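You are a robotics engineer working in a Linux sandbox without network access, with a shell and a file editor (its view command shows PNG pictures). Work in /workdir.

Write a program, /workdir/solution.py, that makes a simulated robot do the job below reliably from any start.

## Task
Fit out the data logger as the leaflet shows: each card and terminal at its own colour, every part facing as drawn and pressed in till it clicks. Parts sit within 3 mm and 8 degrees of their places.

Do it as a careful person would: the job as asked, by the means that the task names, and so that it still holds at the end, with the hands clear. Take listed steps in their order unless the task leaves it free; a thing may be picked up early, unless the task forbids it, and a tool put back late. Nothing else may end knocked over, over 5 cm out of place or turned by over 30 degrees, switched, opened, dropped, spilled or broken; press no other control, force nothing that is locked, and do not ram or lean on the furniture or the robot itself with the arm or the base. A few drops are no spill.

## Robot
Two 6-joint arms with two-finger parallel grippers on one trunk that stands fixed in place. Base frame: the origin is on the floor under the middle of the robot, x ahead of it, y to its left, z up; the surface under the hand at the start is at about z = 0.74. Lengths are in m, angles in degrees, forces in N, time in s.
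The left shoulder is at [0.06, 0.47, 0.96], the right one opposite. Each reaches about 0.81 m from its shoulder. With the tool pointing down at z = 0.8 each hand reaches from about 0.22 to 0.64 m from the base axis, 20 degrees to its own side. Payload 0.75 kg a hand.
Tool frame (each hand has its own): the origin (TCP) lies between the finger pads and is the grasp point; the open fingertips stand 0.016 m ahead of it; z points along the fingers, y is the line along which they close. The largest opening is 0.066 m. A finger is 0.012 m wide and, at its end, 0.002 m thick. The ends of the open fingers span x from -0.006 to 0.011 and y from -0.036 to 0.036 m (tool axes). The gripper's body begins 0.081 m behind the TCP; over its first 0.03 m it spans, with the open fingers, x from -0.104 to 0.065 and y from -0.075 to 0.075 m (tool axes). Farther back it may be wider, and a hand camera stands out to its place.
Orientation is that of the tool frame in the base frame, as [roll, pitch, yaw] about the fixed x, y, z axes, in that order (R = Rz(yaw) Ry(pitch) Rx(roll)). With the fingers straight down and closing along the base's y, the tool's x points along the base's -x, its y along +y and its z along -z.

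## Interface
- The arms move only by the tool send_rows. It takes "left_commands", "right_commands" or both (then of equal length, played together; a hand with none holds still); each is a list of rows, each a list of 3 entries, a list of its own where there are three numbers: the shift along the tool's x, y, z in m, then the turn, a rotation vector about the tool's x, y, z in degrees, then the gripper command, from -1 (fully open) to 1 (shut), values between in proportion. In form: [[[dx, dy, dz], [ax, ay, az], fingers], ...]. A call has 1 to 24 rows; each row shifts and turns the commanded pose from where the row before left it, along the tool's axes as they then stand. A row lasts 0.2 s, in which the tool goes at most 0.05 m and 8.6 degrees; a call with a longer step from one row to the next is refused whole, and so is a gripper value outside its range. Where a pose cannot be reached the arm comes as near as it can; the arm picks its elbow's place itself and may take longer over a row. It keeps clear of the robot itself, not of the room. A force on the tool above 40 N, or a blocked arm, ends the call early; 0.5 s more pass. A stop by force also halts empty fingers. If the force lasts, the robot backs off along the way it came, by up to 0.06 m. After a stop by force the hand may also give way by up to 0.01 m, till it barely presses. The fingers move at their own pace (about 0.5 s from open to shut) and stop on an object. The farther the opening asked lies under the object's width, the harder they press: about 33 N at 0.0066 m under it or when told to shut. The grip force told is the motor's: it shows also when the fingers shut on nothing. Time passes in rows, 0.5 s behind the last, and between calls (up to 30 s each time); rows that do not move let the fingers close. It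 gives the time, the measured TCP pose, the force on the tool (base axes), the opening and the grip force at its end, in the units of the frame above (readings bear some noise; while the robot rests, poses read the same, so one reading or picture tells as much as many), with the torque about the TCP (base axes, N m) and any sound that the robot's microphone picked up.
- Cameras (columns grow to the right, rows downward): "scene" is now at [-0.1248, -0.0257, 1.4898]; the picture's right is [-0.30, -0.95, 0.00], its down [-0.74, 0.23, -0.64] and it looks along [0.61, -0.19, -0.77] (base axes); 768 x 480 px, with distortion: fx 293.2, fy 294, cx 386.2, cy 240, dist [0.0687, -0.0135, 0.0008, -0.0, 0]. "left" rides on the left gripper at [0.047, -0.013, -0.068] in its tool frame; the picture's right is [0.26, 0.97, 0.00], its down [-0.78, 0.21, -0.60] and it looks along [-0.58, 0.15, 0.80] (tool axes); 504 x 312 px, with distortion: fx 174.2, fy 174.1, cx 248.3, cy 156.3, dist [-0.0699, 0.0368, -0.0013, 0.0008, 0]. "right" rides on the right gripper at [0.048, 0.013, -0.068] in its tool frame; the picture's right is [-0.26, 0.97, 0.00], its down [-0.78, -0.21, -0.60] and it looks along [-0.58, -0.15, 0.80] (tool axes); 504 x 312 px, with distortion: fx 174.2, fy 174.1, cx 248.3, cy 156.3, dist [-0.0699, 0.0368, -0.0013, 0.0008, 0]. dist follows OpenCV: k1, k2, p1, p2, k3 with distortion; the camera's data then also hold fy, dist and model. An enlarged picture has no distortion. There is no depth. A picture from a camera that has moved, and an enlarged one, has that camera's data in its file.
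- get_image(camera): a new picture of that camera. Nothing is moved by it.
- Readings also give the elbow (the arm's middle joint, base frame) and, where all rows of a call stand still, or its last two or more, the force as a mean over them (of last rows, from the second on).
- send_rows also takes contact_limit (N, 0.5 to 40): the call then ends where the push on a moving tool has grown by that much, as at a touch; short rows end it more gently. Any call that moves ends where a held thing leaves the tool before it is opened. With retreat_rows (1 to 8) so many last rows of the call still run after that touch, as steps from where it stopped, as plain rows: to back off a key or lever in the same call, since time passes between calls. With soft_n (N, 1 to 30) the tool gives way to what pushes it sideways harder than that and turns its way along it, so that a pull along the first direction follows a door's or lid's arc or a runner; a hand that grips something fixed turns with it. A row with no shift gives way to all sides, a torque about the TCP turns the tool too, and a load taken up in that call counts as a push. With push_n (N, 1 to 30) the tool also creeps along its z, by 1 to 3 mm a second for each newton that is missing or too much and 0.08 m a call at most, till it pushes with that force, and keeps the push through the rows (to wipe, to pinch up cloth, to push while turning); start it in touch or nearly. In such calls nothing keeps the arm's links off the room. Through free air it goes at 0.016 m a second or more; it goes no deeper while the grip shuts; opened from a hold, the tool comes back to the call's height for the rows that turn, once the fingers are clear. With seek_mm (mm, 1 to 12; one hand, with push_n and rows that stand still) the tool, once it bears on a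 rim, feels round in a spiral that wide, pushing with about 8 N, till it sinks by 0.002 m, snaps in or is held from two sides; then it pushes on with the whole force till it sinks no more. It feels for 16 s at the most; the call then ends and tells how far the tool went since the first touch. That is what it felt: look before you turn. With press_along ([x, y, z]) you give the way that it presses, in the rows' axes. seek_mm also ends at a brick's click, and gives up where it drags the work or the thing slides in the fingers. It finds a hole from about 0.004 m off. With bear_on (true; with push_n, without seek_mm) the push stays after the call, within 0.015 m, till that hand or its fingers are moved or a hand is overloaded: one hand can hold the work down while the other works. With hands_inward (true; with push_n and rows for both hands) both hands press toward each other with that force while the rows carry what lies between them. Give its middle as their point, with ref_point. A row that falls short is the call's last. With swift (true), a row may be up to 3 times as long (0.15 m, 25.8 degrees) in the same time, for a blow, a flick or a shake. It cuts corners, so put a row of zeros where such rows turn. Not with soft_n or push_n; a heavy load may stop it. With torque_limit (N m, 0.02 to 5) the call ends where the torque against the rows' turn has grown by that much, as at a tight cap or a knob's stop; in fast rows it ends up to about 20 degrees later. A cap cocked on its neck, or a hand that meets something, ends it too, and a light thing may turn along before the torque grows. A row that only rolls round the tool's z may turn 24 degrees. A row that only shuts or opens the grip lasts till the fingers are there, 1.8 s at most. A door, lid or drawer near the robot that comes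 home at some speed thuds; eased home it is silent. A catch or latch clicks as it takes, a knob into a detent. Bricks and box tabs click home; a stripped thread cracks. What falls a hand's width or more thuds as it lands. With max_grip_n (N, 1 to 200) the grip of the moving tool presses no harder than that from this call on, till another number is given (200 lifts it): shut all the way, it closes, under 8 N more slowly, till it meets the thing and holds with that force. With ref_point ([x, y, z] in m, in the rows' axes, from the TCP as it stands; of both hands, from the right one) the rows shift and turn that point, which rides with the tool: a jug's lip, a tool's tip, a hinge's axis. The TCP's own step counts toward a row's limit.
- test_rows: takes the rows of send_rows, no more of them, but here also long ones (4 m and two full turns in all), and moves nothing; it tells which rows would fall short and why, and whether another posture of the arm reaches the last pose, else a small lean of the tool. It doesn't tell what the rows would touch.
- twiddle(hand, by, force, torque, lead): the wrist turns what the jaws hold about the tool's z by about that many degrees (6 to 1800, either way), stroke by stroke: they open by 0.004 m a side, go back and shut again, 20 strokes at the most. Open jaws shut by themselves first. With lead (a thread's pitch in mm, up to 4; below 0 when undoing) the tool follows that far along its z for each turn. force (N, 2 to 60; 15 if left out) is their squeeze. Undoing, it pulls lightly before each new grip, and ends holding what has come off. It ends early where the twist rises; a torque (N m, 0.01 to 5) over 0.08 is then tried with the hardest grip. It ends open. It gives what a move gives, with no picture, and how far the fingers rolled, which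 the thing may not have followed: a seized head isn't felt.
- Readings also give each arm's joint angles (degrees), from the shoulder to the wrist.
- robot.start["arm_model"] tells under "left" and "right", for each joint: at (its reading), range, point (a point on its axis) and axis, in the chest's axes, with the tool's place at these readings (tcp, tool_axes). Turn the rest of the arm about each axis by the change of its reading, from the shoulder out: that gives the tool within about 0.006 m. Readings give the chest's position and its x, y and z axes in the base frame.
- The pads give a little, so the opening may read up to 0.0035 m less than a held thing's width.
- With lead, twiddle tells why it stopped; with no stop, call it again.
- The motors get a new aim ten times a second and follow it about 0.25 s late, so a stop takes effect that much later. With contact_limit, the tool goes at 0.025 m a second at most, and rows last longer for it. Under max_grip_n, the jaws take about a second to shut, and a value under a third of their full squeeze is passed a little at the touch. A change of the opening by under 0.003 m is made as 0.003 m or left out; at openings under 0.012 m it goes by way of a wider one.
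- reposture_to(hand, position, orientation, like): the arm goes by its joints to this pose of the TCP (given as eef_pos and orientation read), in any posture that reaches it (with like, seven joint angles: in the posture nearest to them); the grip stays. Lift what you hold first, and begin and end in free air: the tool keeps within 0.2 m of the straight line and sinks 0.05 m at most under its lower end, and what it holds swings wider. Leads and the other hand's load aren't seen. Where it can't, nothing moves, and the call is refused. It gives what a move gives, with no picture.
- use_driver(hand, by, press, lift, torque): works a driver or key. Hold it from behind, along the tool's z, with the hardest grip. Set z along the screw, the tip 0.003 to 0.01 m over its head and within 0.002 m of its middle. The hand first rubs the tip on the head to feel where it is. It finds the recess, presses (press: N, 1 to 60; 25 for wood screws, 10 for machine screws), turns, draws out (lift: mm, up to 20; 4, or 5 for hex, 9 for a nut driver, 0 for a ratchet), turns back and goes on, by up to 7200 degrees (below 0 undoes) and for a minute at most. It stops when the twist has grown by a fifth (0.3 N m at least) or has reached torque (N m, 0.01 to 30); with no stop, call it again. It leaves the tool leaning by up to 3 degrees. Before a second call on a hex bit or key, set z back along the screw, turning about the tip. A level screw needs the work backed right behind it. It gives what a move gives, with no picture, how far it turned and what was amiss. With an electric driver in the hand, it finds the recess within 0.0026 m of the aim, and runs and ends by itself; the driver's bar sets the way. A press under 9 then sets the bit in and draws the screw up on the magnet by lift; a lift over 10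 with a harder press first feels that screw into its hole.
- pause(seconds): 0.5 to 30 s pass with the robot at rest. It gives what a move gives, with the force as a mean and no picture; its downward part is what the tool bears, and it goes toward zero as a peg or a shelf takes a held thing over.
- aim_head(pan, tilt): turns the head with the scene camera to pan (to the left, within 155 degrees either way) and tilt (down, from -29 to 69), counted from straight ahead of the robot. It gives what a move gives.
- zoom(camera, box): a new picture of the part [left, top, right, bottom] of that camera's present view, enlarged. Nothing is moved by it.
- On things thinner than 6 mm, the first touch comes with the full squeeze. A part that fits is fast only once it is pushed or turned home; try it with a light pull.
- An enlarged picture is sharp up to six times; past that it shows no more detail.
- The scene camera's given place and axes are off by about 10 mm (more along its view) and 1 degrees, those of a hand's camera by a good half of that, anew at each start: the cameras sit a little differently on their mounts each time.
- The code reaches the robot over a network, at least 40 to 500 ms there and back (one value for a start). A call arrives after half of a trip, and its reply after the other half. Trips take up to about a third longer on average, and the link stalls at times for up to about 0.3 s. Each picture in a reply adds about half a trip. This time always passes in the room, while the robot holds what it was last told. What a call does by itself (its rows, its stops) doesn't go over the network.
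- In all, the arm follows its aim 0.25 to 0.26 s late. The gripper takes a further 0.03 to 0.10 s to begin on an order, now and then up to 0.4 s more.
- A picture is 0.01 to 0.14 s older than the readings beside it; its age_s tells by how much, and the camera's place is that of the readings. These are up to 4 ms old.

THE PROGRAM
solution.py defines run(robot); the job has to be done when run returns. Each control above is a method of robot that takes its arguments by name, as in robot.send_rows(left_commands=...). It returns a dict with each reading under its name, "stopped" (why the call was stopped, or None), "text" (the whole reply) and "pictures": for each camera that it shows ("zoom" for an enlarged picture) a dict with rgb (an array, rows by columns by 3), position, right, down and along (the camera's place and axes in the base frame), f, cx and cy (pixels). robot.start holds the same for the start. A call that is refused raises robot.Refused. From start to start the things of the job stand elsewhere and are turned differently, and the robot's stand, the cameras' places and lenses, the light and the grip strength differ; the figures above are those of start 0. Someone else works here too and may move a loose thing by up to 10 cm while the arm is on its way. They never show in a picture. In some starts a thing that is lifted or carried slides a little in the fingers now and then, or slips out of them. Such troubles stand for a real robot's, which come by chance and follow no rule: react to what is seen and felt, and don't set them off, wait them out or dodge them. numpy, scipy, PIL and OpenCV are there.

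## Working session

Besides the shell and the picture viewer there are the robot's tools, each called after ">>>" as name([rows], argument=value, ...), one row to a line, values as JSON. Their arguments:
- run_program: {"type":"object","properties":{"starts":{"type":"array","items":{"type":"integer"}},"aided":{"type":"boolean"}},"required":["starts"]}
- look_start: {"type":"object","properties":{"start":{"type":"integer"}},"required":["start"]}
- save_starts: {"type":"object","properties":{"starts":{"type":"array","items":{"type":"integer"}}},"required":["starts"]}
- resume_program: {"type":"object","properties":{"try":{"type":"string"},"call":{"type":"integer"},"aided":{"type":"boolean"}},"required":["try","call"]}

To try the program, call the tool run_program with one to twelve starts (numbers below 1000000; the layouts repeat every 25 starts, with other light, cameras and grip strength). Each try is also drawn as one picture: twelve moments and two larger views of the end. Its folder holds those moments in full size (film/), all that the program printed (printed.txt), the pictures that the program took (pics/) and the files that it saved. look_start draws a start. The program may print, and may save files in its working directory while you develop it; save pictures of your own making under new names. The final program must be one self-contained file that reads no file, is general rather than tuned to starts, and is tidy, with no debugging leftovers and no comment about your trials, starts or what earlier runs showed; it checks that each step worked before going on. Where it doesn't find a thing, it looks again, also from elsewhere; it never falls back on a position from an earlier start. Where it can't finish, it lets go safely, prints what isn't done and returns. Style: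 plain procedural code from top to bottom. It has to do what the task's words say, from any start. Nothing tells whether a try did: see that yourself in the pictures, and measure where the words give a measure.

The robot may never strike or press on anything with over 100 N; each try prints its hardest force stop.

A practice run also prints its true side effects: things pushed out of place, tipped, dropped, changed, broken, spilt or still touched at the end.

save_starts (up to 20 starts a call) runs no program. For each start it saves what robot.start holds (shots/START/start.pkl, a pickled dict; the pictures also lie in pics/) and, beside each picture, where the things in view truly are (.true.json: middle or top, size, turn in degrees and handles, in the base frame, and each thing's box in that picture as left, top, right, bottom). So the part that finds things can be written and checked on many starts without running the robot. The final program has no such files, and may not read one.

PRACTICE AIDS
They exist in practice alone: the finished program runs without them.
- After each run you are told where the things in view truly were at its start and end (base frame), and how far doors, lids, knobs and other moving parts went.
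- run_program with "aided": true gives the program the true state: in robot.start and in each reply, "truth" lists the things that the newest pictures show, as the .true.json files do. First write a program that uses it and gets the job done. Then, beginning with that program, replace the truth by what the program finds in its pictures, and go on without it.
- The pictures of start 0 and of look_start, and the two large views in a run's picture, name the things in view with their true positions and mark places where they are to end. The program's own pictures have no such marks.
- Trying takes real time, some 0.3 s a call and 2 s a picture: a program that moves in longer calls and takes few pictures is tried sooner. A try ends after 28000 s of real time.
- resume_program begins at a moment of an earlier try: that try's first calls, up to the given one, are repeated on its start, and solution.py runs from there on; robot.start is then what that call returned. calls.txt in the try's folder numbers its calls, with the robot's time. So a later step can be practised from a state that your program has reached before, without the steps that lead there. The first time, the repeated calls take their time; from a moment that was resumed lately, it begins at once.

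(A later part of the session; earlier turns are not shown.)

```bash
cd /workdir; cat src/d_arms.py
```

```text
# ---------------------------------------------------------------- the arms

SIDE = {'left': 1, 'right': -1}
LOW = np.array([-175, -104, 12, -175, 0, -175])
HIGH = np.array([175, 70, 178, 175, 126, 175])
SAG = np.array([0, -1.1, -0.45, 0, 0, 0])  # how far the command must lead each joint against its weight
STICTION = np.array([0.04, 0.6, 0.2, 0.0, 0.05, 0.0])  # and how much farther to set it going
STIFFNESS = np.array([5.5, 5.1, 4.8, 1.1, 2.3, 0.7])  # N m a degree
ARMS = {hand: dict(grip=-1.0, lead=SAG, slack=np.zeros(6), adrift=True, held=None, error=np.zeros(9),
                   doubt=np.diag(np.square([1.5, 1.5, 2, 2.5, 2.5, 2.5, 10, 10, 5]))) for hand in SIDE}


def frames(hand, q):
    """The frames of the six joints and of the tool, for one set of joint angles or many."""
    q, s = np.asarray(q, float), SIDE[hand]
    waist = shift(60, 470 * s, 960) @ spin(2, -s * q[..., 0])
    shoulder = waist @ spin(1, q[..., 1])
    elbow = shoulder @ shift(60, 0, 300) @ spin(1, q[..., 2])
    forearm = elbow @ shift(z=300) @ spin(2, -s * q[..., 3])
    wrist = forearm @ spin(1, q[..., 4])
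    roll = wrist @ spin(2, -s * q[..., 5])
    return waist, shoulder, elbow, forearm, wrist, roll, roll @ shift(z=199.7)


def jacobian(hand, point=(0, 0, 0)):
    """The shift of a point of the tool, and the tool's turn, for each degree of each joint."""
    F, s = frames(hand, ARMS[hand]['q'] + ARMS[hand]['error'][:6]), SIDE[hand]
    axes = np.array([-s * F[k][:3, 2] if k in (0, 3, 5) else F[k][:3, 1] for k in range(6)])
    levers = np.array([apply(F[6], point) - F[k][:3, 3] for k in range(6)])
    return np.r_[np.radians(np.cross(axes, levers)).T, axes.T]


def solve_joints(hand, T):
    """The joint angles that put an ideal arm's tool at T; where that is too far, the arm is stretched."""
    s = SIDE[hand]
    d = T[..., :3, 3] - 199.7 * T[..., :3, 2] - [60, 470 * s, 960]
    upper, offset = np.hypot(60, 300), np.arctan2(60, 300)
    cosine = ((d ** 2).sum(-1) - upper ** 2 - 300 ** 2) / (600 * upper)
    bend = np.arccos(cosine.clip(-1, 1))
    lift = np.arctan2(np.hypot(d[..., 0], d[..., 1]), d[..., 2])
    lift = lift - np.arctan2(300 * np.sin(bend), upper + 300 * np.cos(bend))
    heading = np.arctan2(d[..., 1], d[..., 0])
    R = spin(1, -np.degrees(lift + bend)) @ spin(2, -np.degrees(heading)) @ T
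    return np.degrees(np.stack([-s * heading, lift - offset, bend + offset, -s * np.arctan2(R[..., 1, 2], R[..., 0, 2]),
                                np.arccos(R[..., 2, 2].clip(-1, 1)), -s * np.arctan2(R[..., 2, 1], -R[..., 2, 0])], -1))


def tool_at(hand, q):
    """Where the tool truly is when the joints read q, by what the hand's camera has shown of the arm's errors."""
    error = ARMS[hand]['error']
    return shift(*error[6:]) @ frames(hand, q + error[:6])[6]


def joints_for(hand, T):
    """What the joints read when the tool truly is at T."""
    error = ARMS[hand]['error']
    q = solve_joints(hand, shift(*-error[6:]) @ T) - error[:6]
    return (q + 180) % 360 - 180


def tool_now(hand):
    return tool_at(hand, ARMS[hand]['q'])


def tool_doubt(hand):
    """How the tool's true pose hangs on the arm's errors, and how uncertain it therefore is."""
    J = np.c_[jacobian(hand), np.eye(6)[:, :3]]
    return J, J @ ARMS[hand]['doubt'] @ J.T + doubt([0.3, 0.3, 0.3, 0.1, 0.1, 0.1])


def leaning(heading, lean, flip=0):
    """The tool pointing down and leaning toward the heading; with a flip of 180 its camera is on the upper side."""
    return spin(2, heading) @ spin(1, 180 - np.asarray(lean, float)) @ spin(2, flip)


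def note_pose(hand, T):
    """Takes in a read pose of the tool. The farther the arm has gone, the less its known errors hold."""
    arm = ARMS[hand]
    q = solve_joints(hand, T)
    travel = min(np.abs(q - arm.get('q', q)).max(), 40.0)
    arm['read'], arm['q'] = T, q
    if np.trace(tool_doubt(hand)[1][:3, :3]) < 36:
        arm['doubt'] = arm['doubt'] + np.diag(np.square([0.02, 0.03, 0.04, 0.07, 0.06, 0.07, 0.1, 0.1, 0.1])) * travel


def note_reply(reply):
    for hand in SIDE:
        turn = Rotation.from_euler('xyz', reply[hand + '_orientation'], degrees=True).as_matrix()
        note_pose(hand, pose(turn, np.array(reply[hand + '_eef_pos']) * 1000))
        ARMS[hand]['width'] = reply[hand + '_gripper_width'] * 1000
        ARMS[hand]['force'] = np.array(reply[hand + '_force'])
    WORLD['clicks'] += 'snap' in str(reply.get('heard'))
    if reply.get('heard'): print('  heard', reply['heard'])  #D
    return reply


def jump(robot, hand, q):
    """Goes by the joints to q, which also makes the commanded pose known. Tells whether it got there."""
    arm = ARMS[hand]
    slack = np.clip(8 * (q - arm['q']), -STICTION, STICTION)
    T = frames(hand, np.maximum(q + SAG + slack, LOW + 4))[6]
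    angles = Rotation.from_matrix(T[:3, :3]).as_euler('xyz', degrees=True)
    try:
        reply = note_reply(robot.reposture_to(hand=hand, position=(T[:3, 3] / 1000).tolist(),
                                              orientation=angles.tolist(), like=np.insert(q, 2, 0).tolist()))
    except robot.Refused:
        print('  refused', hand, arm['q'].round(), q.round(), sys.exc_info()[1])  #D
        return False
    arm.update(aim=T, lead=SAG, slack=slack, adrift=bool(reply['stopped']) or np.abs(q - arm['q'])[:3].max() > 4)
    if arm['adrift']: print('  jump stop', hand, q.round(), (q - arm['q']).round(1), arm['force'], reply['text'][:200])  #D
    return not arm['adrift']


def anchor(robot, hand):
    """After a stop, which leaves the commanded pose unknown, commands the arm to stay where it is."""
    arm = ARMS[hand]
    if arm['adrift'] and not jump(robot, hand, arm['q']):
        arm.update(aim=arm['read'], adrift=False)


def between(hand, a, b, pace):
    """Joint angles from a to b, a left out, so close that the tool goes less than pace and 7.5 degrees at a time."""
    T = frames(hand, np.linspace(a, b, 21))[6]
    D = inv(T[:-1]) @ T[1:]
    count = 20 * max(norm(D[:, :3, 3], axis=1).max() / pace, norm(turn_of(D), axis=1).max() / 7.5)
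    return np.linspace(a, b, int(count) + 2)[1:]


def send(robot, hand, commands, pace=6.0, hold=1):
    """Commands the joints through these angles, by rows in whole tenths of a mm. Tells whether the arm kept up."""
    arm, rows = ARMS[hand], []
    for q in commands:
        for T in frames(hand, between(hand, solve_joints(hand, arm['aim']), np.maximum(q, LOW + 4), pace))[6]:
            step = inv(arm['aim']) @ T
            step[:3, 3] = step[:3, 3].round(1)
            rows.append([(step[:3, 3] / 1000).tolist(), turn_of(step).tolist(), arm['grip']])
            arm['aim'] = arm['aim'] @ step
    rows += [[[0, 0, 0], [0, 0, 0], arm['grip']]] * hold
    for k in range(0, len(rows), 24):
        reply = note_reply(robot.send_rows(**{hand + '_commands': rows[k:k + 24]}))
        if reply['stopped']:
            break
    arm['adrift'] = bool(reply['stopped']) or np.abs(solve_joints(hand, arm['aim']) - arm['q'])[:3].max() > 6
    if arm['adrift']: print('  stop', hand, arm['force'], (solve_joints(hand, arm['aim']) - arm['q']).round(1), reply['text'][:200])  #D
    return not arm['adrift']


def glide(robot, hand, height):
    """Takes the tool straight up through free air, as far as the arm can follow."""
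    anchor(robot, hand)
    arm, commands = ARMS[hand], []
    last = arm['q']
    for z in np.arange(5, height + 1, 5):
        q = joints_for(hand, shift(z=z) @ tool_now(hand))
        if np.abs(q - last).max() > 30 or (q < LOW).any() or (q > HIGH + 10).any():
            break
        arm['slack'] = np.clip(arm['slack'] + 8 * (q - last), -STICTION, STICTION)
        commands.append(q + arm['lead'] + arm['slack'])
        last = q
    send(robot, hand, commands, 8)


def steer(robot, hand, T, points):
    """One small step that takes the points, which ride with the tool, toward their places at T.

    Shoulder and elbow stick when they turn back, so the other joints stand in for them where they can."""
    anchor(robot, hand)
    arm, now, middle = ARMS[hand], tool_now(hand), np.mean(points, 0)
    x = np.r_[apply(T, middle) - apply(now, middle), turn_of(T @ inv(now))] * [0.6, 0.6, 1, 0.6, 0.6, 0.6]
    fineness = 1 / np.array([0.3, 0.3, 0.6] + [18 / max(norm(points - middle, axis=1).max(), 30)] * 3)
    A, b = jacobian(hand, middle) * fineness[:, None], x * fineness
    command, options = solve_joints(hand, arm['aim']), []
    arm['slack'][1] = min(arm['slack'][1], (command - arm['q'] - SAG)[1] + 0.3)
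    for free in ([1, 1, 1, 1, 1, 1], [1, 0, 1, 1, 1, 1], [1, 1, 0, 1, 1, 1], [1, 0, 0, 1, 1, 1]):
        step = np.linalg.solve((A * free).T @ (A * free) + 0.2 * np.eye(6), (A * free).T @ b)
        options.append((((A @ step - b) ** 2).sum() + 5 * (step[1] < 0) + 5 * (step[2] * arm['slack'][2] < 0), step))
    step = min(options, key=first_of)[1]
    step = step / max(np.abs(step).max() / 4, 1)
    before, arm['slack'] = arm['slack'], np.clip(arm['slack'] + 8 * step, -STICTION, STICTION)
    return send(robot, hand, [command + step + arm['slack'] - before])


def gap_to(hand, T, points):
    """How far the points that ride with the tool are off their plumb lines at T at worst, and how high the lowest is."""
    gaps = apply(tool_now(hand), points) - apply(T, points)
    return norm(gaps[:, :2], axis=1).max(), gaps[:, 2].min()


def bearing(hand):
    """Whether something pushes the tool up with more than the joints' friction would feign."""
    return ARMS[hand]['force'][2] > 4.5


def sink(robot, hand, T, points, pace):
    """Lowers the points that ride with the tool to their places at T, or till it bears. Gives the height that is left."""
    arm, behind, allowed = ARMS[hand], 0.0, 0.7
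    for _ in range(50):
        off, high = gap_to(hand, T, points)
        off = max(off, norm(turn_of(T @ inv(tool_now(hand)))) - 0.6)
        if high < -1.5 or max(off, high) < allowed or behind > (1.5 if bearing(hand) else 10):
            break
        step = np.clip(high - off, 0.3, pace) * (high > -0.5)
        if not steer(robot, hand, shift(z=high - step) @ T, points):
            break
        gone = high - gap_to(hand, T, points)[1]
        trace('sink', hand, T, points)  #D
        behind = 0.0 if gone > max(step / 2, 0.5) else behind + step - gone
        allowed += 0.07 * (high < 2)
        if not behind and not bearing(hand):
            arm['lead'] = np.clip(solve_joints(hand, arm['aim']) - arm['q'] - arm['slack'], SAG - 1, SAG + 1)
    return gap_to(hand, T, points)[1]


def feel(robot, hand, T, points):
    """Lowers the points to their places at T. Where they bear on a rim, it leads them round in a widening spiral."""
    touches = 0
    for _ in range(25):
        high = gap_to(hand, T, points)[1]
        touches += bearing(hand)
        if high < 0.5 or touches > 12:
            break
        aside = circle(0, 0, 0, np.clip(touches / 4 - 0.5, 0, 2))[3 * touches % 16]
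        if not steer(robot, hand, shift(*aside) @ shift(z=high - (0.2 if bearing(hand) else 1.8)) @ T, points):
            break
        trace('feel', hand, T, points)  #D


def relax(robot, hand):
    """Takes the load off the joints, so that the tool stays where it is when it lets go."""
    anchor(robot, hand)
    arm = ARMS[hand]
    arm['slack'] = np.zeros(6)
    send(robot, hand, [arm['q'] + arm['lead']])


def slide(robot, hand, way, limit, point, shake=0.0, slant=(0, 0)):
    """Moves the tool up or down its plumb line by way, or till something clicks or withstands a force of limit.

    A command beyond an obstacle would push the soft arm aside. So where the tool is held up, each joint is wound up
    for its share of a push at the point, along that line or by slant aside of it, while a smaller force circles round
    to shake the part free. Tells whether it went all the way."""
    anchor(robot, hand)
    arm, start, clicks, up = ARMS[hand], tool_now(hand), WORLD['clicks'], np.sign(way)
    lead = solve_joints(hand, arm['aim']) - arm['q'] - arm['slack']
    arm['slack'] = np.clip(8 * (joints_for(hand, shift(z=3 * up) @ start) - arm['q']), -STICTION, STICTION)
    round_about = np.r_[circle(0, 0, 0, 1)[::2], [[1, 0, 0], [0, 0, 0]]]
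    gone, moved_by, effort = 0.0, 2.0 * (up > 0), 0.0
    for _ in range(45):
        if gone > abs(way) - 1 or effort > limit or WORLD['clicks'] > clicks or norm(arm['force']) > 34:
            break
        step = np.clip(moved_by + 1, 0.5, min(3, abs(way) - gone))
        forces = effort * unit(np.r_[slant, up])[None]
        if shake and moved_by < 1 and effort < 22:
            forces = forces + min(shake * effort, 4) * round_about
        q = joints_for(hand, shift(z=up * (gone + step)) @ start) + lead + arm['slack']
        if not send(robot, hand, q + np.degrees(forces @ jacobian(hand, point)[:3]) / 1000 / STIFFNESS):
            break
        moved_by = up * (apply(tool_now(hand), point) - apply(start, point))[2] - gone
        if VERBOSE: print('    slide', round(effort, 1), (apply(tool_now(hand), point) - apply(start, point)).round(1), turn_of(tool_now(hand) @ inv(start)).round(1), arm['force'])  #D
        gone += moved_by
        effort = max(effort + min(3 - 1.3 * moved_by, 3.5), 0)
    print('  slid', round(up * gone, 1), 'of', round(way, 1), 'effort', round(effort, 1), arm['force'], (apply(tool_now(hand), point) - apply(start, point))[:2].round(1))  #D
    relax(robot, hand)
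    return gone > abs(way) - 1


def set_fingers(robot, hand, opening):
    """Opens the fingers to that width, or shuts them with 0. Gives the width that they have come to."""
    anchor(robot, hand)
    ARMS[hand]['grip'] = float(np.clip(1 - opening / 33, -1, 1))
    send(robot, hand, [], hold=4)
    return ARMS[hand]['width']


def finger_shapes(width):
    """The fingers, each a wedge on a thick root, so far as they hide things from their hand's camera."""
    wedge, root = ((-27, 19, 4, 28, -40), (-3.3, 8.3, -0.5, 2.6, 16.7)), ((-28, 34, 7, 26, -60), (-27, 26, 6, 26, -42))
    return [loft(*[ring(x0, x1, *sorted([s * (width / 2 + inner), s * (width / 2 + outer)]), z)
                   for x0, x1, inner, outer, z in piece]) for piece in (wedge, root) for s in (-1, 1)]


def finger_outline(width):
    """The fingers' edges as their own hand's camera sees them."""
    edge = np.array([[13.7, 15.5, -15], [7.5, 1.76, 16], [7.5, 0, 16], [-2.3, 0, 16], [-18.8, 4.5, -30]])
    return [line(((edge + [0, width / 2, 0]) * [1, s, 1])[::s], (1, 0, 0)) for s in (-1, 1)]
```

```bash
cd /workdir; cat src/g_job.py
```

```text
# ---------------------------------------------------------------- the job

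def wake(robot):
    """Clears the view, gauges the cameras and the arms, and finds everything. Tells whether that worked."""
    note_reply(robot.start)
    LENSES.update(robot.start['pictures'])
    for hand, arm in ARMS.items():
        arm['told'] = inv(arm['read']) @ camera_pose(robot.start['pictures'][hand])
    for hand, s in SIDE.items():
        for heading in (0, -60, 60):
            jump(robot, hand, joints_for(hand, shift(310, 480 * s, 1030) @ leaning(0, 0, heading)))
            if find_mount(robot, hand):
                break
    if not find_chassis(robot):
        return False
    views = wide_views(robot)
    for part in sorted(PARTS, key=lambda part: -norm(TINTS[part['name']])):
        find(robot, part, views)
    for hand, s in SIDE.items():
        for y in (100, 160, 40):
            travel(robot, hand, shift(500, y * s, 940) @ leaning(-20 * s, 45, 180))
            if take_bearings(robot, hand, apply(WORLD['chassis'], (0, 50 * s, 20))):
                break
        else:
            return False
        park(robot, hand)
    return True


def search(robot, part, closely):
    """Looks for the part with the scene camera; if that fails or is not trusted, also from the hands."""
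    track_chassis(robot)
    if find(robot, part) and not closely:
        return True
    seen = part['T']
    spots = [(60, -100, 0), (60, 100, 0), (-60, 0, 0), (-60, -260, 0), (-60, 260, 0), (-220, -120, 0), (-220, 120, 0)]
    for point in ([] if seen is None else [middle_of(part)]) + list(apply(WORLD['chassis'], spots)):
        hand = vantage(robot, point, [(0, 0, 1)], 3.0)
        if hand is not None:
            take_bearings(robot, hand, point, part)
            found = find(robot, part, [hand_view(robot, hand, point, 1.7)])
            park(robot, hand)
            if found:
                return True
    part['T'] = seen
    return seen is not None


def inspect(robot, part):
    """Looks at the part from other sides till it is plain which way it faces. Tells whether it is still there."""
    for _ in range(4):
        if part['margin'] > 6:
            break
        best, rival = part['T'], part['rival']
        same_top = best[:3, 2] @ rival[:3, 2] > 0.7
        hand = vantage(robot, middle_of(part), [-T[:3, 0] if same_top else T[:3, 2] for T in (best, rival)])
        if hand is None:
            break
        seen = see_loose(robot, hand, part)
        park(robot, hand)
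        if seen is None:
            return False
    return True


def holding(hand):
    arm = ARMS[hand]
    return arm['held'] is not None and arm['width'] > arm['held_width'] - 3


def pick(robot, hand, part, grip, skew):
    """Takes the part and lifts it clear. Tells whether that worked."""
    arm, G, width = ARMS[hand], part['grips'][grip], part['widths'][grip]
    planned, opening = part['T'], width + spare_for(skew) + 1
    set_fingers(robot, hand, opening)
    if not travel(robot, hand, shift(z=40) @ skewed(planned @ G, skew)):
        return False
    T = see_loose(robot, hand, part)
    if T is None or apart(T, planned) > 12:
        return False
    tool = skewed(T @ G, skew)
    sink(robot, hand, shift(z=16) @ tool, [TIP], 9)
    left = sink(robot, hand, tool, [TIP], 4)
    print('  at grip', (apply(tool_now(hand), TIP) - apply(tool, TIP)).round(1), turn_of(tool_now(hand) @ inv(tool)).round(1))  #D
    if left > 4 or not -4 < set_fingers(robot, hand, 0) - width < 2 + norm(skew) / 5:
        print('  width', arm['width'])  #D
        set_fingers(robot, hand, opening)
        glide(robot, hand, 40)
        return False
    print('  gripped', round(arm['width'], 1), 'of', width)  #D
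    miss = inv(tool_now(hand)) @ tool
    hold = shift(*apply(miss, TIP) * [1, 0, 1]) @ spin(1, turn_of(miss)[1]) @ shift(*-TIP) @ inv(G)
    arm.update(held=part, held_width=min(arm['width'], width), hold=hold)
    if part['lodged'] and not slide(robot, hand, part['depth'] + 3, 12, PADS, 0.7):
        return False
    glide(robot, hand, 15 if part['lodged'] else 30)
    part.update(T=None, lodged=False)
    return holding(hand)


def aim_for(hand, place, height=0.0):
    """The tool's pose that puts the held part that high over the place; and the part's foot, in the tool's frame."""
    hold, corners = ARMS[hand]['hold'], ARMS[hand]['held']['corners']
    heights = apply(place, corners)[:, 2]
    return shift(z=height) @ place @ inv(hold), apply(hold, corners[heights < heights.min() + 6])


def check_hold(robot, hand, place):
    """Looks at the held part and its place. Gives how far aside of it the part's foot is, and its corners' heights."""
    take_bearings(robot, hand, place[:3, 3], ARMS[hand]['held'])
    see_held(robot, hand)
    T, foot = aim_for(hand, place)
    print('  misfit', np.round(gap_to(hand, T, foot), 1), turn_of(tool_now(hand) @ ARMS[hand]['hold'] @ inv(place)).round(1))  #D
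    return gap_to(hand, T, foot)[0], (apply(tool_now(hand), foot) - apply(T, foot))[:, 2]


def set_down(robot, hand, place):
    """Stands the held part on the table. Tells whether it bears on it."""
    check_hold(robot, hand, place)
    sink(robot, hand, *aim_for(hand, place, 12), 8)
    left = sink(robot, hand, *aim_for(hand, place, -14), 2.5)
    print('  down', np.round(gap_to(hand, *aim_for(hand, place)), 1), ARMS[hand]['force'])  #D
    relax(robot, hand)
    return left < 26


def slant_to(part, T, point):
    """How far aside a push from the point must go for each mm down, to aim at the part's catch and set it upright."""
    way = apply(T, part['catch']) - point
    tilt = T[:2, 2] * np.sign(T[2, 2])
    return np.clip(way[:2] / -way[2] - 6 * tilt, -0.6, 0.6) * (part['name'] in SLOTS)


def insert(robot, hand, place, home):
    """Leads the held part into the place, and presses it in if that is its home. Tells whether it stands in it."""
    arm, part = ARMS[hand], ARMS[hand]['held']
    rim, clicks, presses = part['depth'] if home else 21, WORLD['clicks'], 0
    for _ in range(16):
        if not holding(hand) or WORLD['clicks'] > clicks:
            break
        off, heights = check_hold(robot, hand, place)
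        if heights.min() > rim + 13 or heights.min() > rim + 5 and off > 4:
            sink(robot, hand, *aim_for(hand, place, rim + 9), 7)
        elif heights.min() > rim + 2:
            sink(robot, hand, *aim_for(hand, place, rim + 2), 2.5)
            feel(robot, hand, *aim_for(hand, place, 0.6 * rim))
        elif off > 3.5 or heights.max() > 0.85 * rim:
            relax(robot, hand)
            if not slide(robot, hand, max(rim + 4 - heights.min(), 2), 12, PADS, 0.7):
                return True
            glide(robot, hand, 15)
        else:
            high = sink(robot, hand, *aim_for(hand, place @ spin(1, 0.5 * (part['name'] in SLOTS))), 2.5)
            print('  sunk to', np.round(gap_to(hand, *aim_for(hand, place)), 1), arm['force'])  #D
            pads = apply(tool_now(hand), PADS)
            if not home or WORLD['clicks'] > clicks or norm((apply(place, part['catch']) - pads)[:2]) > 38:
                relax(robot, hand)
                return True
            slide(robot, hand, -high - 8, 22 + 4 * presses, PADS, 0.4, slant_to(part, place, pads))
            presses += 1
            if WORLD['clicks'] > clicks or presses > 2 or not slide(robot, hand, 9, 12, PADS, 0.7):
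                return True
    return WORLD['clicks'] > clicks


def put(robot, hand, place):
    """Takes the held part to the place, to stay there. Tells whether it rests there."""
    part = ARMS[hand]['held']
    seat = seat_of(part, place)
    if not holding(hand) or not travel(robot, hand, aim_for(hand, place, 28 + part['depth'] * (seat is not None))[0]):
        return False
    if seat is None:
        return set_down(robot, hand, place)
    return insert(robot, hand, seat, is_home(part, seat))


def let_go(robot, hand):
    """Opens the fingers a little and takes them up and off the part."""
    arm, part = ARMS[hand], ARMS[hand]['held']
    part.update(T=None, votes=[])
    if holding(hand):
        T = tool_now(hand) @ arm['hold']
        part.update(T=T, lodged=seat_of(part, T) is not None, votes=[(T, min(part['margin'], 8))])
    arm['held'] = None
    set_fingers(robot, hand, arm['width'] + 10)
    glide(robot, hand, 35)


def move(robot, part, shunned):
    """Takes the part one move nearer to its home. Tells whether there is a way."""
    step = plan(part, shunned)
    if step is None:
        return False
    hand, grip, skew, place = step
    origin = part['T']
    if not pick(robot, hand, part, grip, skew):
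        shunned.append((hand, grip))
    elif not put(robot, hand, place) and holding(hand):
        shunned.append((hand, grip))
        if not put(robot, hand, origin):
            sink(robot, hand, shift(z=-190) @ tool_now(hand), [TIP], 4)
            relax(robot, hand)
    if ARMS[hand]['held']:
        let_go(robot, hand)
    park(robot, hand)
    return True


def press_home(robot, part):
    """Presses on a part that stands in its home with the tips of the shut fingers."""
    clicks, home = WORLD['clicks'], WORLD['chassis'] @ part['homes'][0]
    tools = np.concatenate([leaning(np.arange(0, 360, 15), lean, flip) for lean in range(0, 61, 10) for flip in (0, 180)])
    tips = np.where(tools[:, 2, :1] < 0, [7.5, 0, 16], [-2.3, 0, 16])
    for point in apply(home, part['presses']):
        tools[:, :3, 3] = point - np.einsum('nij,nj->ni', tools[:, :3, :3], tips)
        costs = np.array([strain(height_maps(), hand, shift(z=12) @ tools, 0) for hand in SIDE])
        side, k = np.unravel_index(costs.argmin(), costs.shape)
        hand = list(SIDE)[side]
        set_fingers(robot, hand, 0)
        if np.isfinite(costs.min()) and travel(robot, hand, shift(z=part['depth'] + 20) @ tools[k]):
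            take_bearings(robot, hand, point, part)
            sink(robot, hand, shift(z=10) @ tools[k], [tips[k]], 6)
            high = sink(robot, hand, shift(z=-3) @ tools[k], [tips[k]], 2.5)
            print('  touched', hand, (apply(tool_now(hand), tips[k]) - point).round(1), tools[k][:3, 2].round(2))  #D
            if WORLD['clicks'] == clicks:
                slide(robot, hand, -high - 4, 30, tips[k], 0.25, slant_to(part, part['T'], point))
            glide(robot, hand, 30)
        park(robot, hand)
        if WORLD['clicks'] > clicks:
            return


def is_home(part, seat):
    return seat is not None and norm(WORLD['chassis'] @ np.array(part['homes']) - seat, axis=(1, 2)).min() < 1


def at_home(part):
    """Whether the part stands in its home, fully or part way."""
    return part['T'] is not None and is_home(part, seat_of(part, part['T']))


def fit_part(robot, part):
    """Takes the part home, by as many moves as that needs, and notes whether it has clicked in."""
    clicks, shunned, presses, misses = WORLD['clicks'], [], 0, 0
    for _ in range(10):
        checkpoint()  #D
        if not search(robot, part, misses > 1):
            return
        before = middle_of(part)
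        if at_home(part) and presses < 2:
            presses += 1
            press_home(robot, part)
        elif inspect(robot, part):
            presses = 0
            if not move(robot, part, shunned):
                return
        if at_home(part) and WORLD['clicks'] > clicks:
            part.update(T=seat_of(part, part['T']), done=True)
            return
        misses = misses + 1 if part['T'] is not None and norm(middle_of(part) - before) < 3 and not presses else 0


def run(robot):
    ready = wake(robot)
    for step in (PARTS[:4], PARTS[4:5], PARTS[5:6], PARTS[6:]):
        for part in step * 2:
            if ready and not part['done']:
                print('==', part['name'])  #D
                fit_part(robot, part)
        ready = all(part['done'] for part in step)
    for hand in SIDE:
        set_fingers(robot, hand, 66)
    left = [part['name'] for part in PARTS if not part['done']]
    print('Not done: ' + ', '.join(left) if left else 'All parts have clicked into their places.')
```

```bash
cd /workdir; cat src/c_vision.py src/e_see.py
```

```text
# ---------------------------------------------------------------- laying shapes on pictures

def camera_pose(picture):
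    axes = np.c_[picture['right'], picture['down'], picture['along']]
    return pose(Rotation.from_matrix(axes).as_matrix(), np.array(picture['position']) * 1000)


def tone_of(rgb):
    return cv2.GaussianBlur(np.log(rgb.astype(np.float32) + 25), (0, 0), 0.8)


def tint_of(rgb):
    tone = np.log(cv2.GaussianBlur(rgb, (0, 0), 1).astype(np.float32) + 8)
    return tone[..., [0, 2]] - tone[..., 1:2]


def flow_of(tone, grain):
    """The edges at each pixel as a vector at twice their angle, of length near 1 where they are clear."""
    dx, dy = cv2.Sobel(tone, cv2.CV_32F, 1, 0) / 4, cv2.Sobel(tone, cv2.CV_32F, 0, 1) / 4
    xx, xy, yy = (dx * dx).sum(2), (dx * dy).sum(2), (dy * dy).sum(2)
    return (np.dstack([xx - yy, 2 * xy]) / (xx + yy + grain ** 2)[..., None]).astype(np.float32)


def make_view(camera, picture, T, cover=()):
    """An enlarged picture, taken from T with the shapes of cover in the way, made ready for finding edges."""
    rgb = np.ascontiguousarray(picture['rgb'])
    tone = tone_of(rgb)
    grain = 2.0 * np.median(norm(tone[2:] - tone[:-2], axis=2)) + 0.01
    return dict(camera=camera, rgb=rgb, tone=tone, grain=grain, flow=flow_of(tone, 2 * grain), T=T, cover=list(cover),
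                f=float(picture['f']), c=np.array([picture['cx'], picture['cy']], float))


def project(view, P):
    Q = apply(inv(view['T']), P)
    return Q[..., :2] / np.maximum(Q[..., 2:], 1e-3) * view['f'] + view['c']


def inside(view, uv, margin=4):
    height, width = view['rgb'].shape[:2]
    return (uv > margin).all(-1) & (uv < [width - 1 - margin, height - 1 - margin]).all(-1)


def sample(image, uv):
    flat = uv.astype(np.float32).reshape(-1, uv.shape[-2], 2)
    out = cv2.remap(image, flat, None, cv2.INTER_LINEAR, borderMode=cv2.BORDER_REPLICATE)
    return out.reshape(uv.shape[:-1] + image.shape[2:])


def hidden(P, eye, shapes):
    """Which of the points P lie behind or in one of the solids, seen from the eye."""
    out = np.zeros(len(P), bool)
    ray = P - eye
    length = norm(ray, axis=1)
    for s in shapes:
        if s['planes'] is None:
            continue
        low, high = s['corners'].min(0), s['corners'].max(0)
        middle = (low + high) / 2 - eye
        along = np.clip(ray @ middle / length ** 2, 0, 1)
        near = np.flatnonzero(~out & (norm(along[:, None] * ray - middle, axis=1) < norm(high - low) / 2))
        if len(near):
            a = s['planes'][:, :3] @ eye + s['planes'][:, 3] + 0.01
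            b = ray[near] @ s['planes'][:, :3].T
            t = -a / np.where(np.abs(b) < 1e-9, 1e-9, b)
            out[near] = np.where(b <= -1e-9, t, 0).max(1).clip(0) < np.where(b > -1e-9, t, 1).min(1).clip(None, 1)
    return out


def edge_points(shapes, T, view, gap=5.0):
    """Points about gap pixels apart on the edges that the view shows of the shapes at T; their pixels and normals."""
    edges = np.concatenate([s['edges'] for s in shapes])
    sharp = np.concatenate([s['sharp'] for s in shapes])
    eye = apply(inv(T), view['T'][:3, 3])
    facing = (unit(eye - edges[:, 0])[:, None] * edges[:, 2:]).sum(2)
    index = np.flatnonzero(np.where(sharp, facing.max(1) > 0.03, facing[:, 0] * facing[:, 1] < 0))
    a, b = edges[index, 0], edges[index, 1]
    steps = norm(np.cross(b - a, unit(a + b - 2 * eye)), axis=1) * view['f'] / norm((a + b) / 2 - eye, axis=1) / gap
    marks = np.arange(0.5, steps.sum())
    k = np.searchsorted(np.cumsum(steps), marks)
    part = (np.cumsum(steps)[k] - marks) / steps[k]
    P, way = a[k] + (b - a)[k] * part[:, None], unit(b - a)[k]
    uv = project(view, apply(T, P))
    keep = np.flatnonzero(inside(view, uv))
    lifted = P[keep] + 0.3 * unit(eye - P[keep])
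    keep = keep[~hidden(lifted, eye, shapes) & ~hidden(apply(T, lifted), view['T'][:3, 3], view['cover'])]
    tangent = unit(project(view, apply(T, P[keep] + 0.1 * way[keep])) - uv[keep])
    view['last'] = index[k][keep], part[keep]  #D
    return P[keep], uv[keep], tangent[:, ::-1] * [1, -1]


def find_edges(view, uv, normal, reach):
    """For each point the offsets along its normal of the steps in colour near it, and how clear they are."""
    offsets = np.arange(-reach - 2, reach + 2.1, 1.0)
    across = uv[:, None] + offsets[:, None] * normal[:, None]
    along = normal[:, None, ::-1] * [1, -1]
    profile = sum(sample(view['tone'], across + k * along) for k in (-2, -1, 0, 1, 2)) / 5
    slope = norm(profile[:, 2:] - profile[:, :-2], axis=2)
    a, b, c = slope[:, :-2], slope[:, 1:-1], slope[:, 2:]
    peak = (b >= a) & (b > c)
    place = offsets[2:-2] + np.where(peak, 0.5 * (c - a) / np.maximum(2 * b - a - c, 1e-6), 0)
    clear = peak * b ** 3 / (b ** 3 + view['grain'] ** 3)
    return place, clear * (0.5 + 0.5 * b / (b + 4 * view['grain']))


def fit(shapes, T, views, spread, pivot, x, reaches=(6, 3)):
    """Refines the nudge x of T till the shapes' edges lie on those of the views.

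    Gives the nudge, the share of the edges that were found, and the information matrix."""
    prior = inv(spread)
    score, H = 0.0, prior
    for reach in reaches:
        sets = [(view, *edge_points(shapes, nudged(T, x, pivot), view)) for view in views]
        sets = [(view, P, uv, normal, *find_edges(view, uv, normal, reach)) for view, P, uv, normal in sets
                if len(P) > 8]
        if not sets:
            return x, 0.0, prior
        for blur in np.geomspace(reach / 2, max(0.8, reach / 6), 6):
            H, g, hits = prior.copy(), -prior @ x, []
            for view, P, first, normal, place, clear in sets:
                X = apply(nudged(T, x, pivot), P)
                uv = project(view, X)
                gaps = place - ((uv - first) * normal).sum(1)[:, None]
                pulls = clear * np.exp(-0.5 * (gaps / blur) ** 2)
                total = pulls.sum(1)
                gap, weight = (pulls * gaps).sum(1) / (total + 1e-9), total / (total + 0.15) / (3 * blur ** 2)
                depth = (X - view['T'][:3, 3]) @ view['T'][:3, 2]
                d = np.c_[normal * view['f'], -((uv - view['c']) * normal).sum(1)] @ view['T'][:3, :3].T
                J = np.c_[d, np.radians(np.cross(X - pivot - x[:3], d))] / depth[:, None]
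                H += J.T @ (J * weight[:, None])
                g += J.T @ (gap * weight)
                hits.append(pulls.max(1))
            x = x + np.linalg.solve(H, g)
            score = np.concatenate(hits).mean()
    return x, score, H


def edge_hits(view, uv, normal):
    """How well the view shows an edge at each of these pixels."""
    place, clear = find_edges(view, uv, normal, 2)
    return (clear * np.exp(-0.5 * place ** 2)).max(1)


def evidence(shapes, T, view):
    """How many more of the shapes' edge points the view shows than it lacks, roughly."""
    _, uv, normal = edge_points(shapes, T, view, 2.0)
    return (edge_hits(view, uv, normal) - 0.3).sum() if len(uv) > 7 else 0.0


def agreement(shapes, T, view):
    """How well a close view shows the shapes at T, by those edges that it would not show without them.

    The edges of their main direction count for no more than the rest."""
    _, uv, normal = edge_points(shapes, T, view, 2.0)
    shown = len(uv) / (len(edge_points(shapes, T, dict(view, cover=[]), 2.0)[0]) + 1)
    fresh = view['known'].query(np.c_[uv, 2 * doubled(normal)])[0] > 2.2
    if fresh.sum() < 25:
        return 0.0
    hits, ways = edge_hits(view, uv[fresh], normal[fresh]), doubled(normal[fresh])
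    alike = ways @ ways.T > 0.7
    main = alike[alike.sum(1).argmax()]
    return np.sqrt(hits[main].sum() * hits[~main].sum() / (main.sum() + 2) / ((~main).sum() + 2)) * min(0.4 + shown, 1)


def doubled(normal):
    """Directions in the form of a view's flow, in which opposite ones are the same."""
    return np.c_[normal[:, 0] ** 2 - normal[:, 1] ** 2, 2 * normal[:, 0] * normal[:, 1]].astype(np.float32)


def locate(shapes, T, views, spread, pivot, count=4000):
    """Searches the poses near T, within the covariance spread about the pivot, for the one that the views show."""
    sets = []
    for view in views:
        P, uv, normal = edge_points(shapes, T, view, 3.0)
        chosen = RANDOM.permutation(len(P))[:160]
        if len(P) > 8:
            sets.append((view, P[chosen], doubled(normal[chosen])))
    if not sets:
        return dict(T=T, x=np.zeros(6), score=0.0, merit=0.0, H=inv(spread))
    root = np.linalg.cholesky(spread)
    view, P, _ = sets[0]
    trial = project(view, apply(nudged(T, RANDOM.normal(size=(50, 6)) @ root.T, pivot), P))
    scatter = np.median(norm(trial - np.median(trial, 0), axis=2))
    best = np.zeros((1, 6))
    for size, keep in ((1.3, 60), (0.4, 30), (0.15, count)):
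        Z = best[RANDOM.integers(len(best), size=count)] + size * RANDOM.normal(size=(count, 6))
        poses, blur = nudged(T, Z @ root.T, pivot), float(np.clip(size * scatter / 6, 1.2, 8))
        merit = sum((sample(cv2.GaussianBlur(view['flow'], (0, 0), blur), project(view, apply(poses, P))) * way)
                    .sum(2).mean(1) for view, P, way in sets)
        best = Z[np.argsort(-merit * np.exp(-0.004 * (Z ** 2).sum(1)))[:keep]]
    pixels = project(sets[0][0], apply(nudged(T, best[:400] @ root.T, pivot), sets[0][1]))
    fresh, results = np.ones(len(pixels), bool), [fit(shapes, T, views, spread, pivot, np.zeros(6))]
    while fresh.any() and len(results) < 4:
        k = fresh.argmax()
        fresh &= norm(pixels - pixels[k], axis=2).mean(1) > 3
        results.append(fit(shapes, T, views, spread, pivot, root @ best[k]))
    merit, x, score, H = max(((r[1] - 0.002 * r[0] @ inv(spread) @ r[0], *r) for r in results), key=first_of)
    return dict(T=nudged(T, x, pivot), x=x, score=score, merit=merit, H=H)


# ---------------------------------------------------------------- looking

LENSES = {}
GREYS = {}


def zoom(robot, camera, T, point, times):
    """An enlarged picture round the point, from the camera that is at T."""
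    lens = LENSES[camera]
    Q = apply(inv(T), point)
    xy = Q[:2] / max(Q[2], 1e-3)
    r2 = min(xy @ xy, 2.0)
    middle = xy * (1 + lens['dist'][0] * r2 + lens['dist'][1] * r2 ** 2) * lens['f'] + [lens['cx'], lens['cy']]
    size = np.array(lens['rgb'].shape[1::-1])
    half = size / times / 2
    middle = np.clip(middle, half, size - half)
    return robot.zoom(camera=camera, box=np.r_[middle - half, middle + half].round().astype(int).tolist())['pictures']['zoom']


def hand_view(robot, hand, point, times):
    """A view of the point from the hand's camera, placed where that camera is believed to be."""
    arm = ARMS[hand]
    picture = zoom(robot, hand, tool_now(hand) @ arm['mount'], point, times)
    note_pose(hand, camera_pose(picture) @ inv(arm['told']))
    return make_view(hand, picture, tool_now(hand) @ arm['mount'], moved(finger_shapes(arm['width']), tool_now(hand)))


def find_mount(robot, hand):
    """Finds where the hand's camera really sits, from the outline of the open fingers."""
    arm = ARMS[hand]
    arm['mount'] = arm['told']
    view = dict(hand_view(robot, hand, apply(tool_now(hand), (2, 0, 5)), 1.7), T=arm['told'], cover=[])
    outline = finger_outline(arm['width'])
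    P, _, normal = edge_points(outline, np.eye(4), view, 8)
    grey = view['tone'].mean(2)
    grey = cv2.GaussianBlur(np.minimum(grey, np.percentile(grey, 15) + 0.5), (0, 0), 2.5)
    shifts = np.mgrid[-20:21:2, -20:21:2, -20:21:2].reshape(3, -1).T
    uv = project(view, P + shifts[:, None])
    best = shifts[(sample(grey, uv - 5 * normal) - sample(grey, uv + 5 * normal)).mean(1).argmax()]
    x, score, _ = fit(outline, np.eye(4), [view], doubt([8, 8, 8, 0.4, 0.4, 0.4]), arm['told'][:3, 3],
                      np.r_[best, 0, 0, 0], (16, 8, 4))
    arm['mount'] = inv(nudged(np.eye(4), x, arm['told'][:3, 3])) @ arm['told']
    print('  mount', hand, x.round(1), round(score, 2))  #D
    return score > 0.5


def scene_view(robot, point, times):
    picture = zoom(robot, 'scene', WORLD['scene'] @ WORLD['head'], point, times)
    return make_view('scene', picture, WORLD['scene'] @ camera_pose(picture))


def note_grey(view):
    """Notes the tint in which the view's camera shows the grey jig."""
    P = apply(WORLD['chassis'], np.mgrid[-120:105:8, -290:290:8, 1:2].reshape(3, -1).T)
    uv = project(view, P[~hidden(P, view['T'][:3, 3], moved(standing_shapes(), WORLD['chassis']) + view['cover'])])
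    if inside(view, uv).sum() > 50:
        GREYS[view['camera']] = np.median(sample(tint_of(view['rgb']), uv[None, inside(view, uv)])[0], 0)


def find_chassis(robot):
    """Finds the chassis with the scene camera, and that camera's error from the chassis' standing level."""
    shapes = FIXTURE + [s for y in RACK for s in moved(PARTS[0]['shapes'], shift(y=y))]
    for pan, tilt in ((-3, 48), (-20, 45), (15, 45)):
        robot.aim_head(pan=pan, tilt=tilt)
        WORLD['head'] = camera_pose(robot.get_image(camera='scene')['pictures']['scene'])
        T = shift(540, 0, TABLE + JIG) @ shift(y=700 * np.tan(np.radians(pan)))
        view = scene_view(robot, T[:3, 3], 2.0)
        T = locate(shapes, T, [view], doubt([45, 70, 8, 1, 1, 6]), T[:3, 3], 25000)['T']
        views = [scene_view(robot, apply(T, (0, y, 20)), 4.5) for y in (-110, 140)]
        found = locate(shapes, T, views, doubt([5, 5, 5, 1, 1, 1]), T[:3, 3])
        print('  chassis', found['T'][:3, 3].round(1), turn_of(found['T']).round(1), round(found['score'], 2))  #D
        if found['score'] > 0.4:
            T, eye = found['T'], WORLD['head'][:3, 3]
            tilted = Rotation.align_vectors([[0, 0, 1]], [T[:3, 2]])[0].as_rotvec(degrees=True)
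            level = nudged(np.eye(4), np.r_[0, 0, 0, 0.7 * tilted], eye)
            middle = apply(level, T[:3, 3])
            WORLD['chassis'] = shift(middle[0], middle[1], TABLE + JIG) @ spin(2, turn_of(T)[2])
            WORLD['scene'] = WORLD['chassis'] @ inv(T)
            note_grey(dict(view, T=WORLD['scene'] @ view['T']))
            return True
    return False


def track_chassis(robot):
    """Looks whether the jig, which stands loose, has been pushed aside, and takes along what stands in it."""
    middle = WORLD['chassis'][:3, 3]
    view = dict(scene_view(robot, middle + [0, 20, 20], 4), cover=loose_shapes())
    found = locate(standing_shapes(), WORLD['chassis'], [view], doubt([4, 4, 0.1, 0.03, 0.03, 1]), middle, 3000)
    x = found['x'] * [1, 1, 0, 0, 0, 1]
    if found['score'] > 0.35 and norm(x * [1, 1, 0, 0, 0, 3]) > 1.5:
        print('  jig moved', x.round(1), round(found['score'], 2))  #D
        WORLD['chassis'] = nudged(WORLD['chassis'], x, middle)
        for part in PARTS:
            if part['lodged']:
                part['T'] = nudged(part['T'], x, middle)
        for arm in ARMS.values():
            arm['doubt'][6:, 6:] += np.outer(x[:3], x[:3])


def take_bearings(robot, hand, point, but=None):
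    """Corrects what is known of the arm's errors by where its camera sees the fixture round the point."""
    arm, view = ARMS[hand], hand_view(robot, hand, point, 1.6)
    cover = loose_shapes(but)
    if arm['held']:
        cover += moved(arm['held']['shapes'], tool_now(hand) @ arm['hold'])
    shapes, covered = standing_shapes(but), dict(view, cover=view['cover'] + cover)
    if len(edge_points(shapes, WORLD['chassis'], covered)[0]) < 250:
        return False
    known = arm['doubt']
    for pushed in (0, 8):
        arm['doubt'] = known + np.diag([0, 0, 0, 0, 0, 0, 1, 1, 0.1]) * pushed ** 2
        J, spread = tool_doubt(hand)
        found = locate(shapes, WORLD['chassis'], [covered], spread, tool_now(hand)[:3, 3],
                       20000 if np.trace(spread) > 120 else 3000)
        print('  bearings', hand, found['x'].round(1), round(found['score'], 2), 'prior', np.sqrt(np.diag(spread)).round(1))  #D
        if found['score'] > 0.35:
            break
    else:
        arm['doubt'] = known
        return False
    if (np.abs(apply(inv(WORLD['chassis']), point)[:2]) < [68, 100]).all():  # the chassis has play in its jig
        shapes = [s for s in shapes if (np.abs(s['corners'][:, :2]) < [69, 101]).all()]
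        x, _, H = fit(shapes, WORLD['chassis'], [covered], spread, tool_now(hand)[:3, 3], found['x'])
        if np.abs(x - found['x']).max() > 0.4: print('  chassis alone', (x - found['x']).round(1))  #D
        found.update(T=nudged(WORLD['chassis'], x, tool_now(hand)[:3, 3]), H=H)
    if hand not in GREYS:
        note_grey(dict(view, T=WORLD['chassis'] @ inv(found['T']) @ view['T']))
    true = WORLD['chassis'] @ inv(found['T']) @ tool_now(hand)
    gain = arm['doubt'] @ J.T @ inv(J @ arm['doubt'] @ J.T)
    for _ in range(3):
        now = tool_now(hand)
        arm['error'] = arm['error'] + gain @ np.r_[true[:3, 3] - now[:3, 3], turn_of(true @ inv(now))]
    arm['doubt'] = arm['doubt'] - gain @ (J @ arm['doubt'] @ J.T - inv(found['H']) * 4 - doubt([0.3] * 3 + [0.15] * 3)) @ gain.T
    return True


def part_view(robot, camera, part, T):
    """A close view of the part at T, with the other things that may be in the way."""
    if camera == 'scene':
        view = scene_view(robot, middle_of(part, T), 6)
    else:
        eye = tool_now(camera) @ ARMS[camera]['mount']
        rays = unit(apply(inv(eye) @ T, part['corners']))
        middle = unit(rays.min(0) + rays.max(0))
        times = np.clip(0.75 * middle[2] ** 2 / (norm(rays - middle, axis=1).max() + 0.05), 1.2, 4)
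        view = hand_view(robot, camera, apply(eye, 100 * middle), times)
    others = moved(standing_shapes(part), WORLD['chassis']) + loose_shapes(part)
    _, uv, normal = edge_points(others, np.eye(4), view, 1.5)
    return dict(view, cover=view['cover'] + others[1:], known=cKDTree(np.c_[uv, 2 * doubled(normal)]))


def see_held(robot, hand):
    """Finds how the part sits in the fingers, between which it may have slid and swung. Tells whether it was seen."""
    arm = ARMS[hand]
    part, view = arm['held'], part_view(robot, hand, arm['held'], tool_now(hand) @ arm['hold'])
    tool = tool_now(hand)
    found = dict(score=0.0)
    for play in (1, 3):
        spread = doubt([1.5 * play, 0.6, 1.5 * play, 1.5, 3 * play, 1.5], tool)
        trial = locate(part['shapes'], tool @ arm['hold'], [view], spread, apply(tool, TIP), 2500 * play)
        for _ in range(3):
            if norm(trial['x']) > 1.5:
                again = locate(part['shapes'], trial['T'], [view], doubt([1, 0.3, 1, 0.5, 2, 0.5], tool), apply(tool, TIP), 800)
                trial = again if again['score'] > trial['score'] - 0.01 else dict(trial, x=np.zeros(6))
        print('  held', np.r_[apply(inv(tool) @ trial['T'] @ inv(arm['hold']), TIP) - TIP, turn_of(inv(tool) @ trial['T'] @ inv(arm['hold']))].round(1), round(trial['score'], 2))  #D
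        found = trial if trial['score'] > found['score'] + 0.04 else found
        if found['score'] > 0.6:
            break
    if found['score'] > 0.4:
        arm['hold'] = inv(tool) @ found['T']
    return found['score'] > 0.4
```

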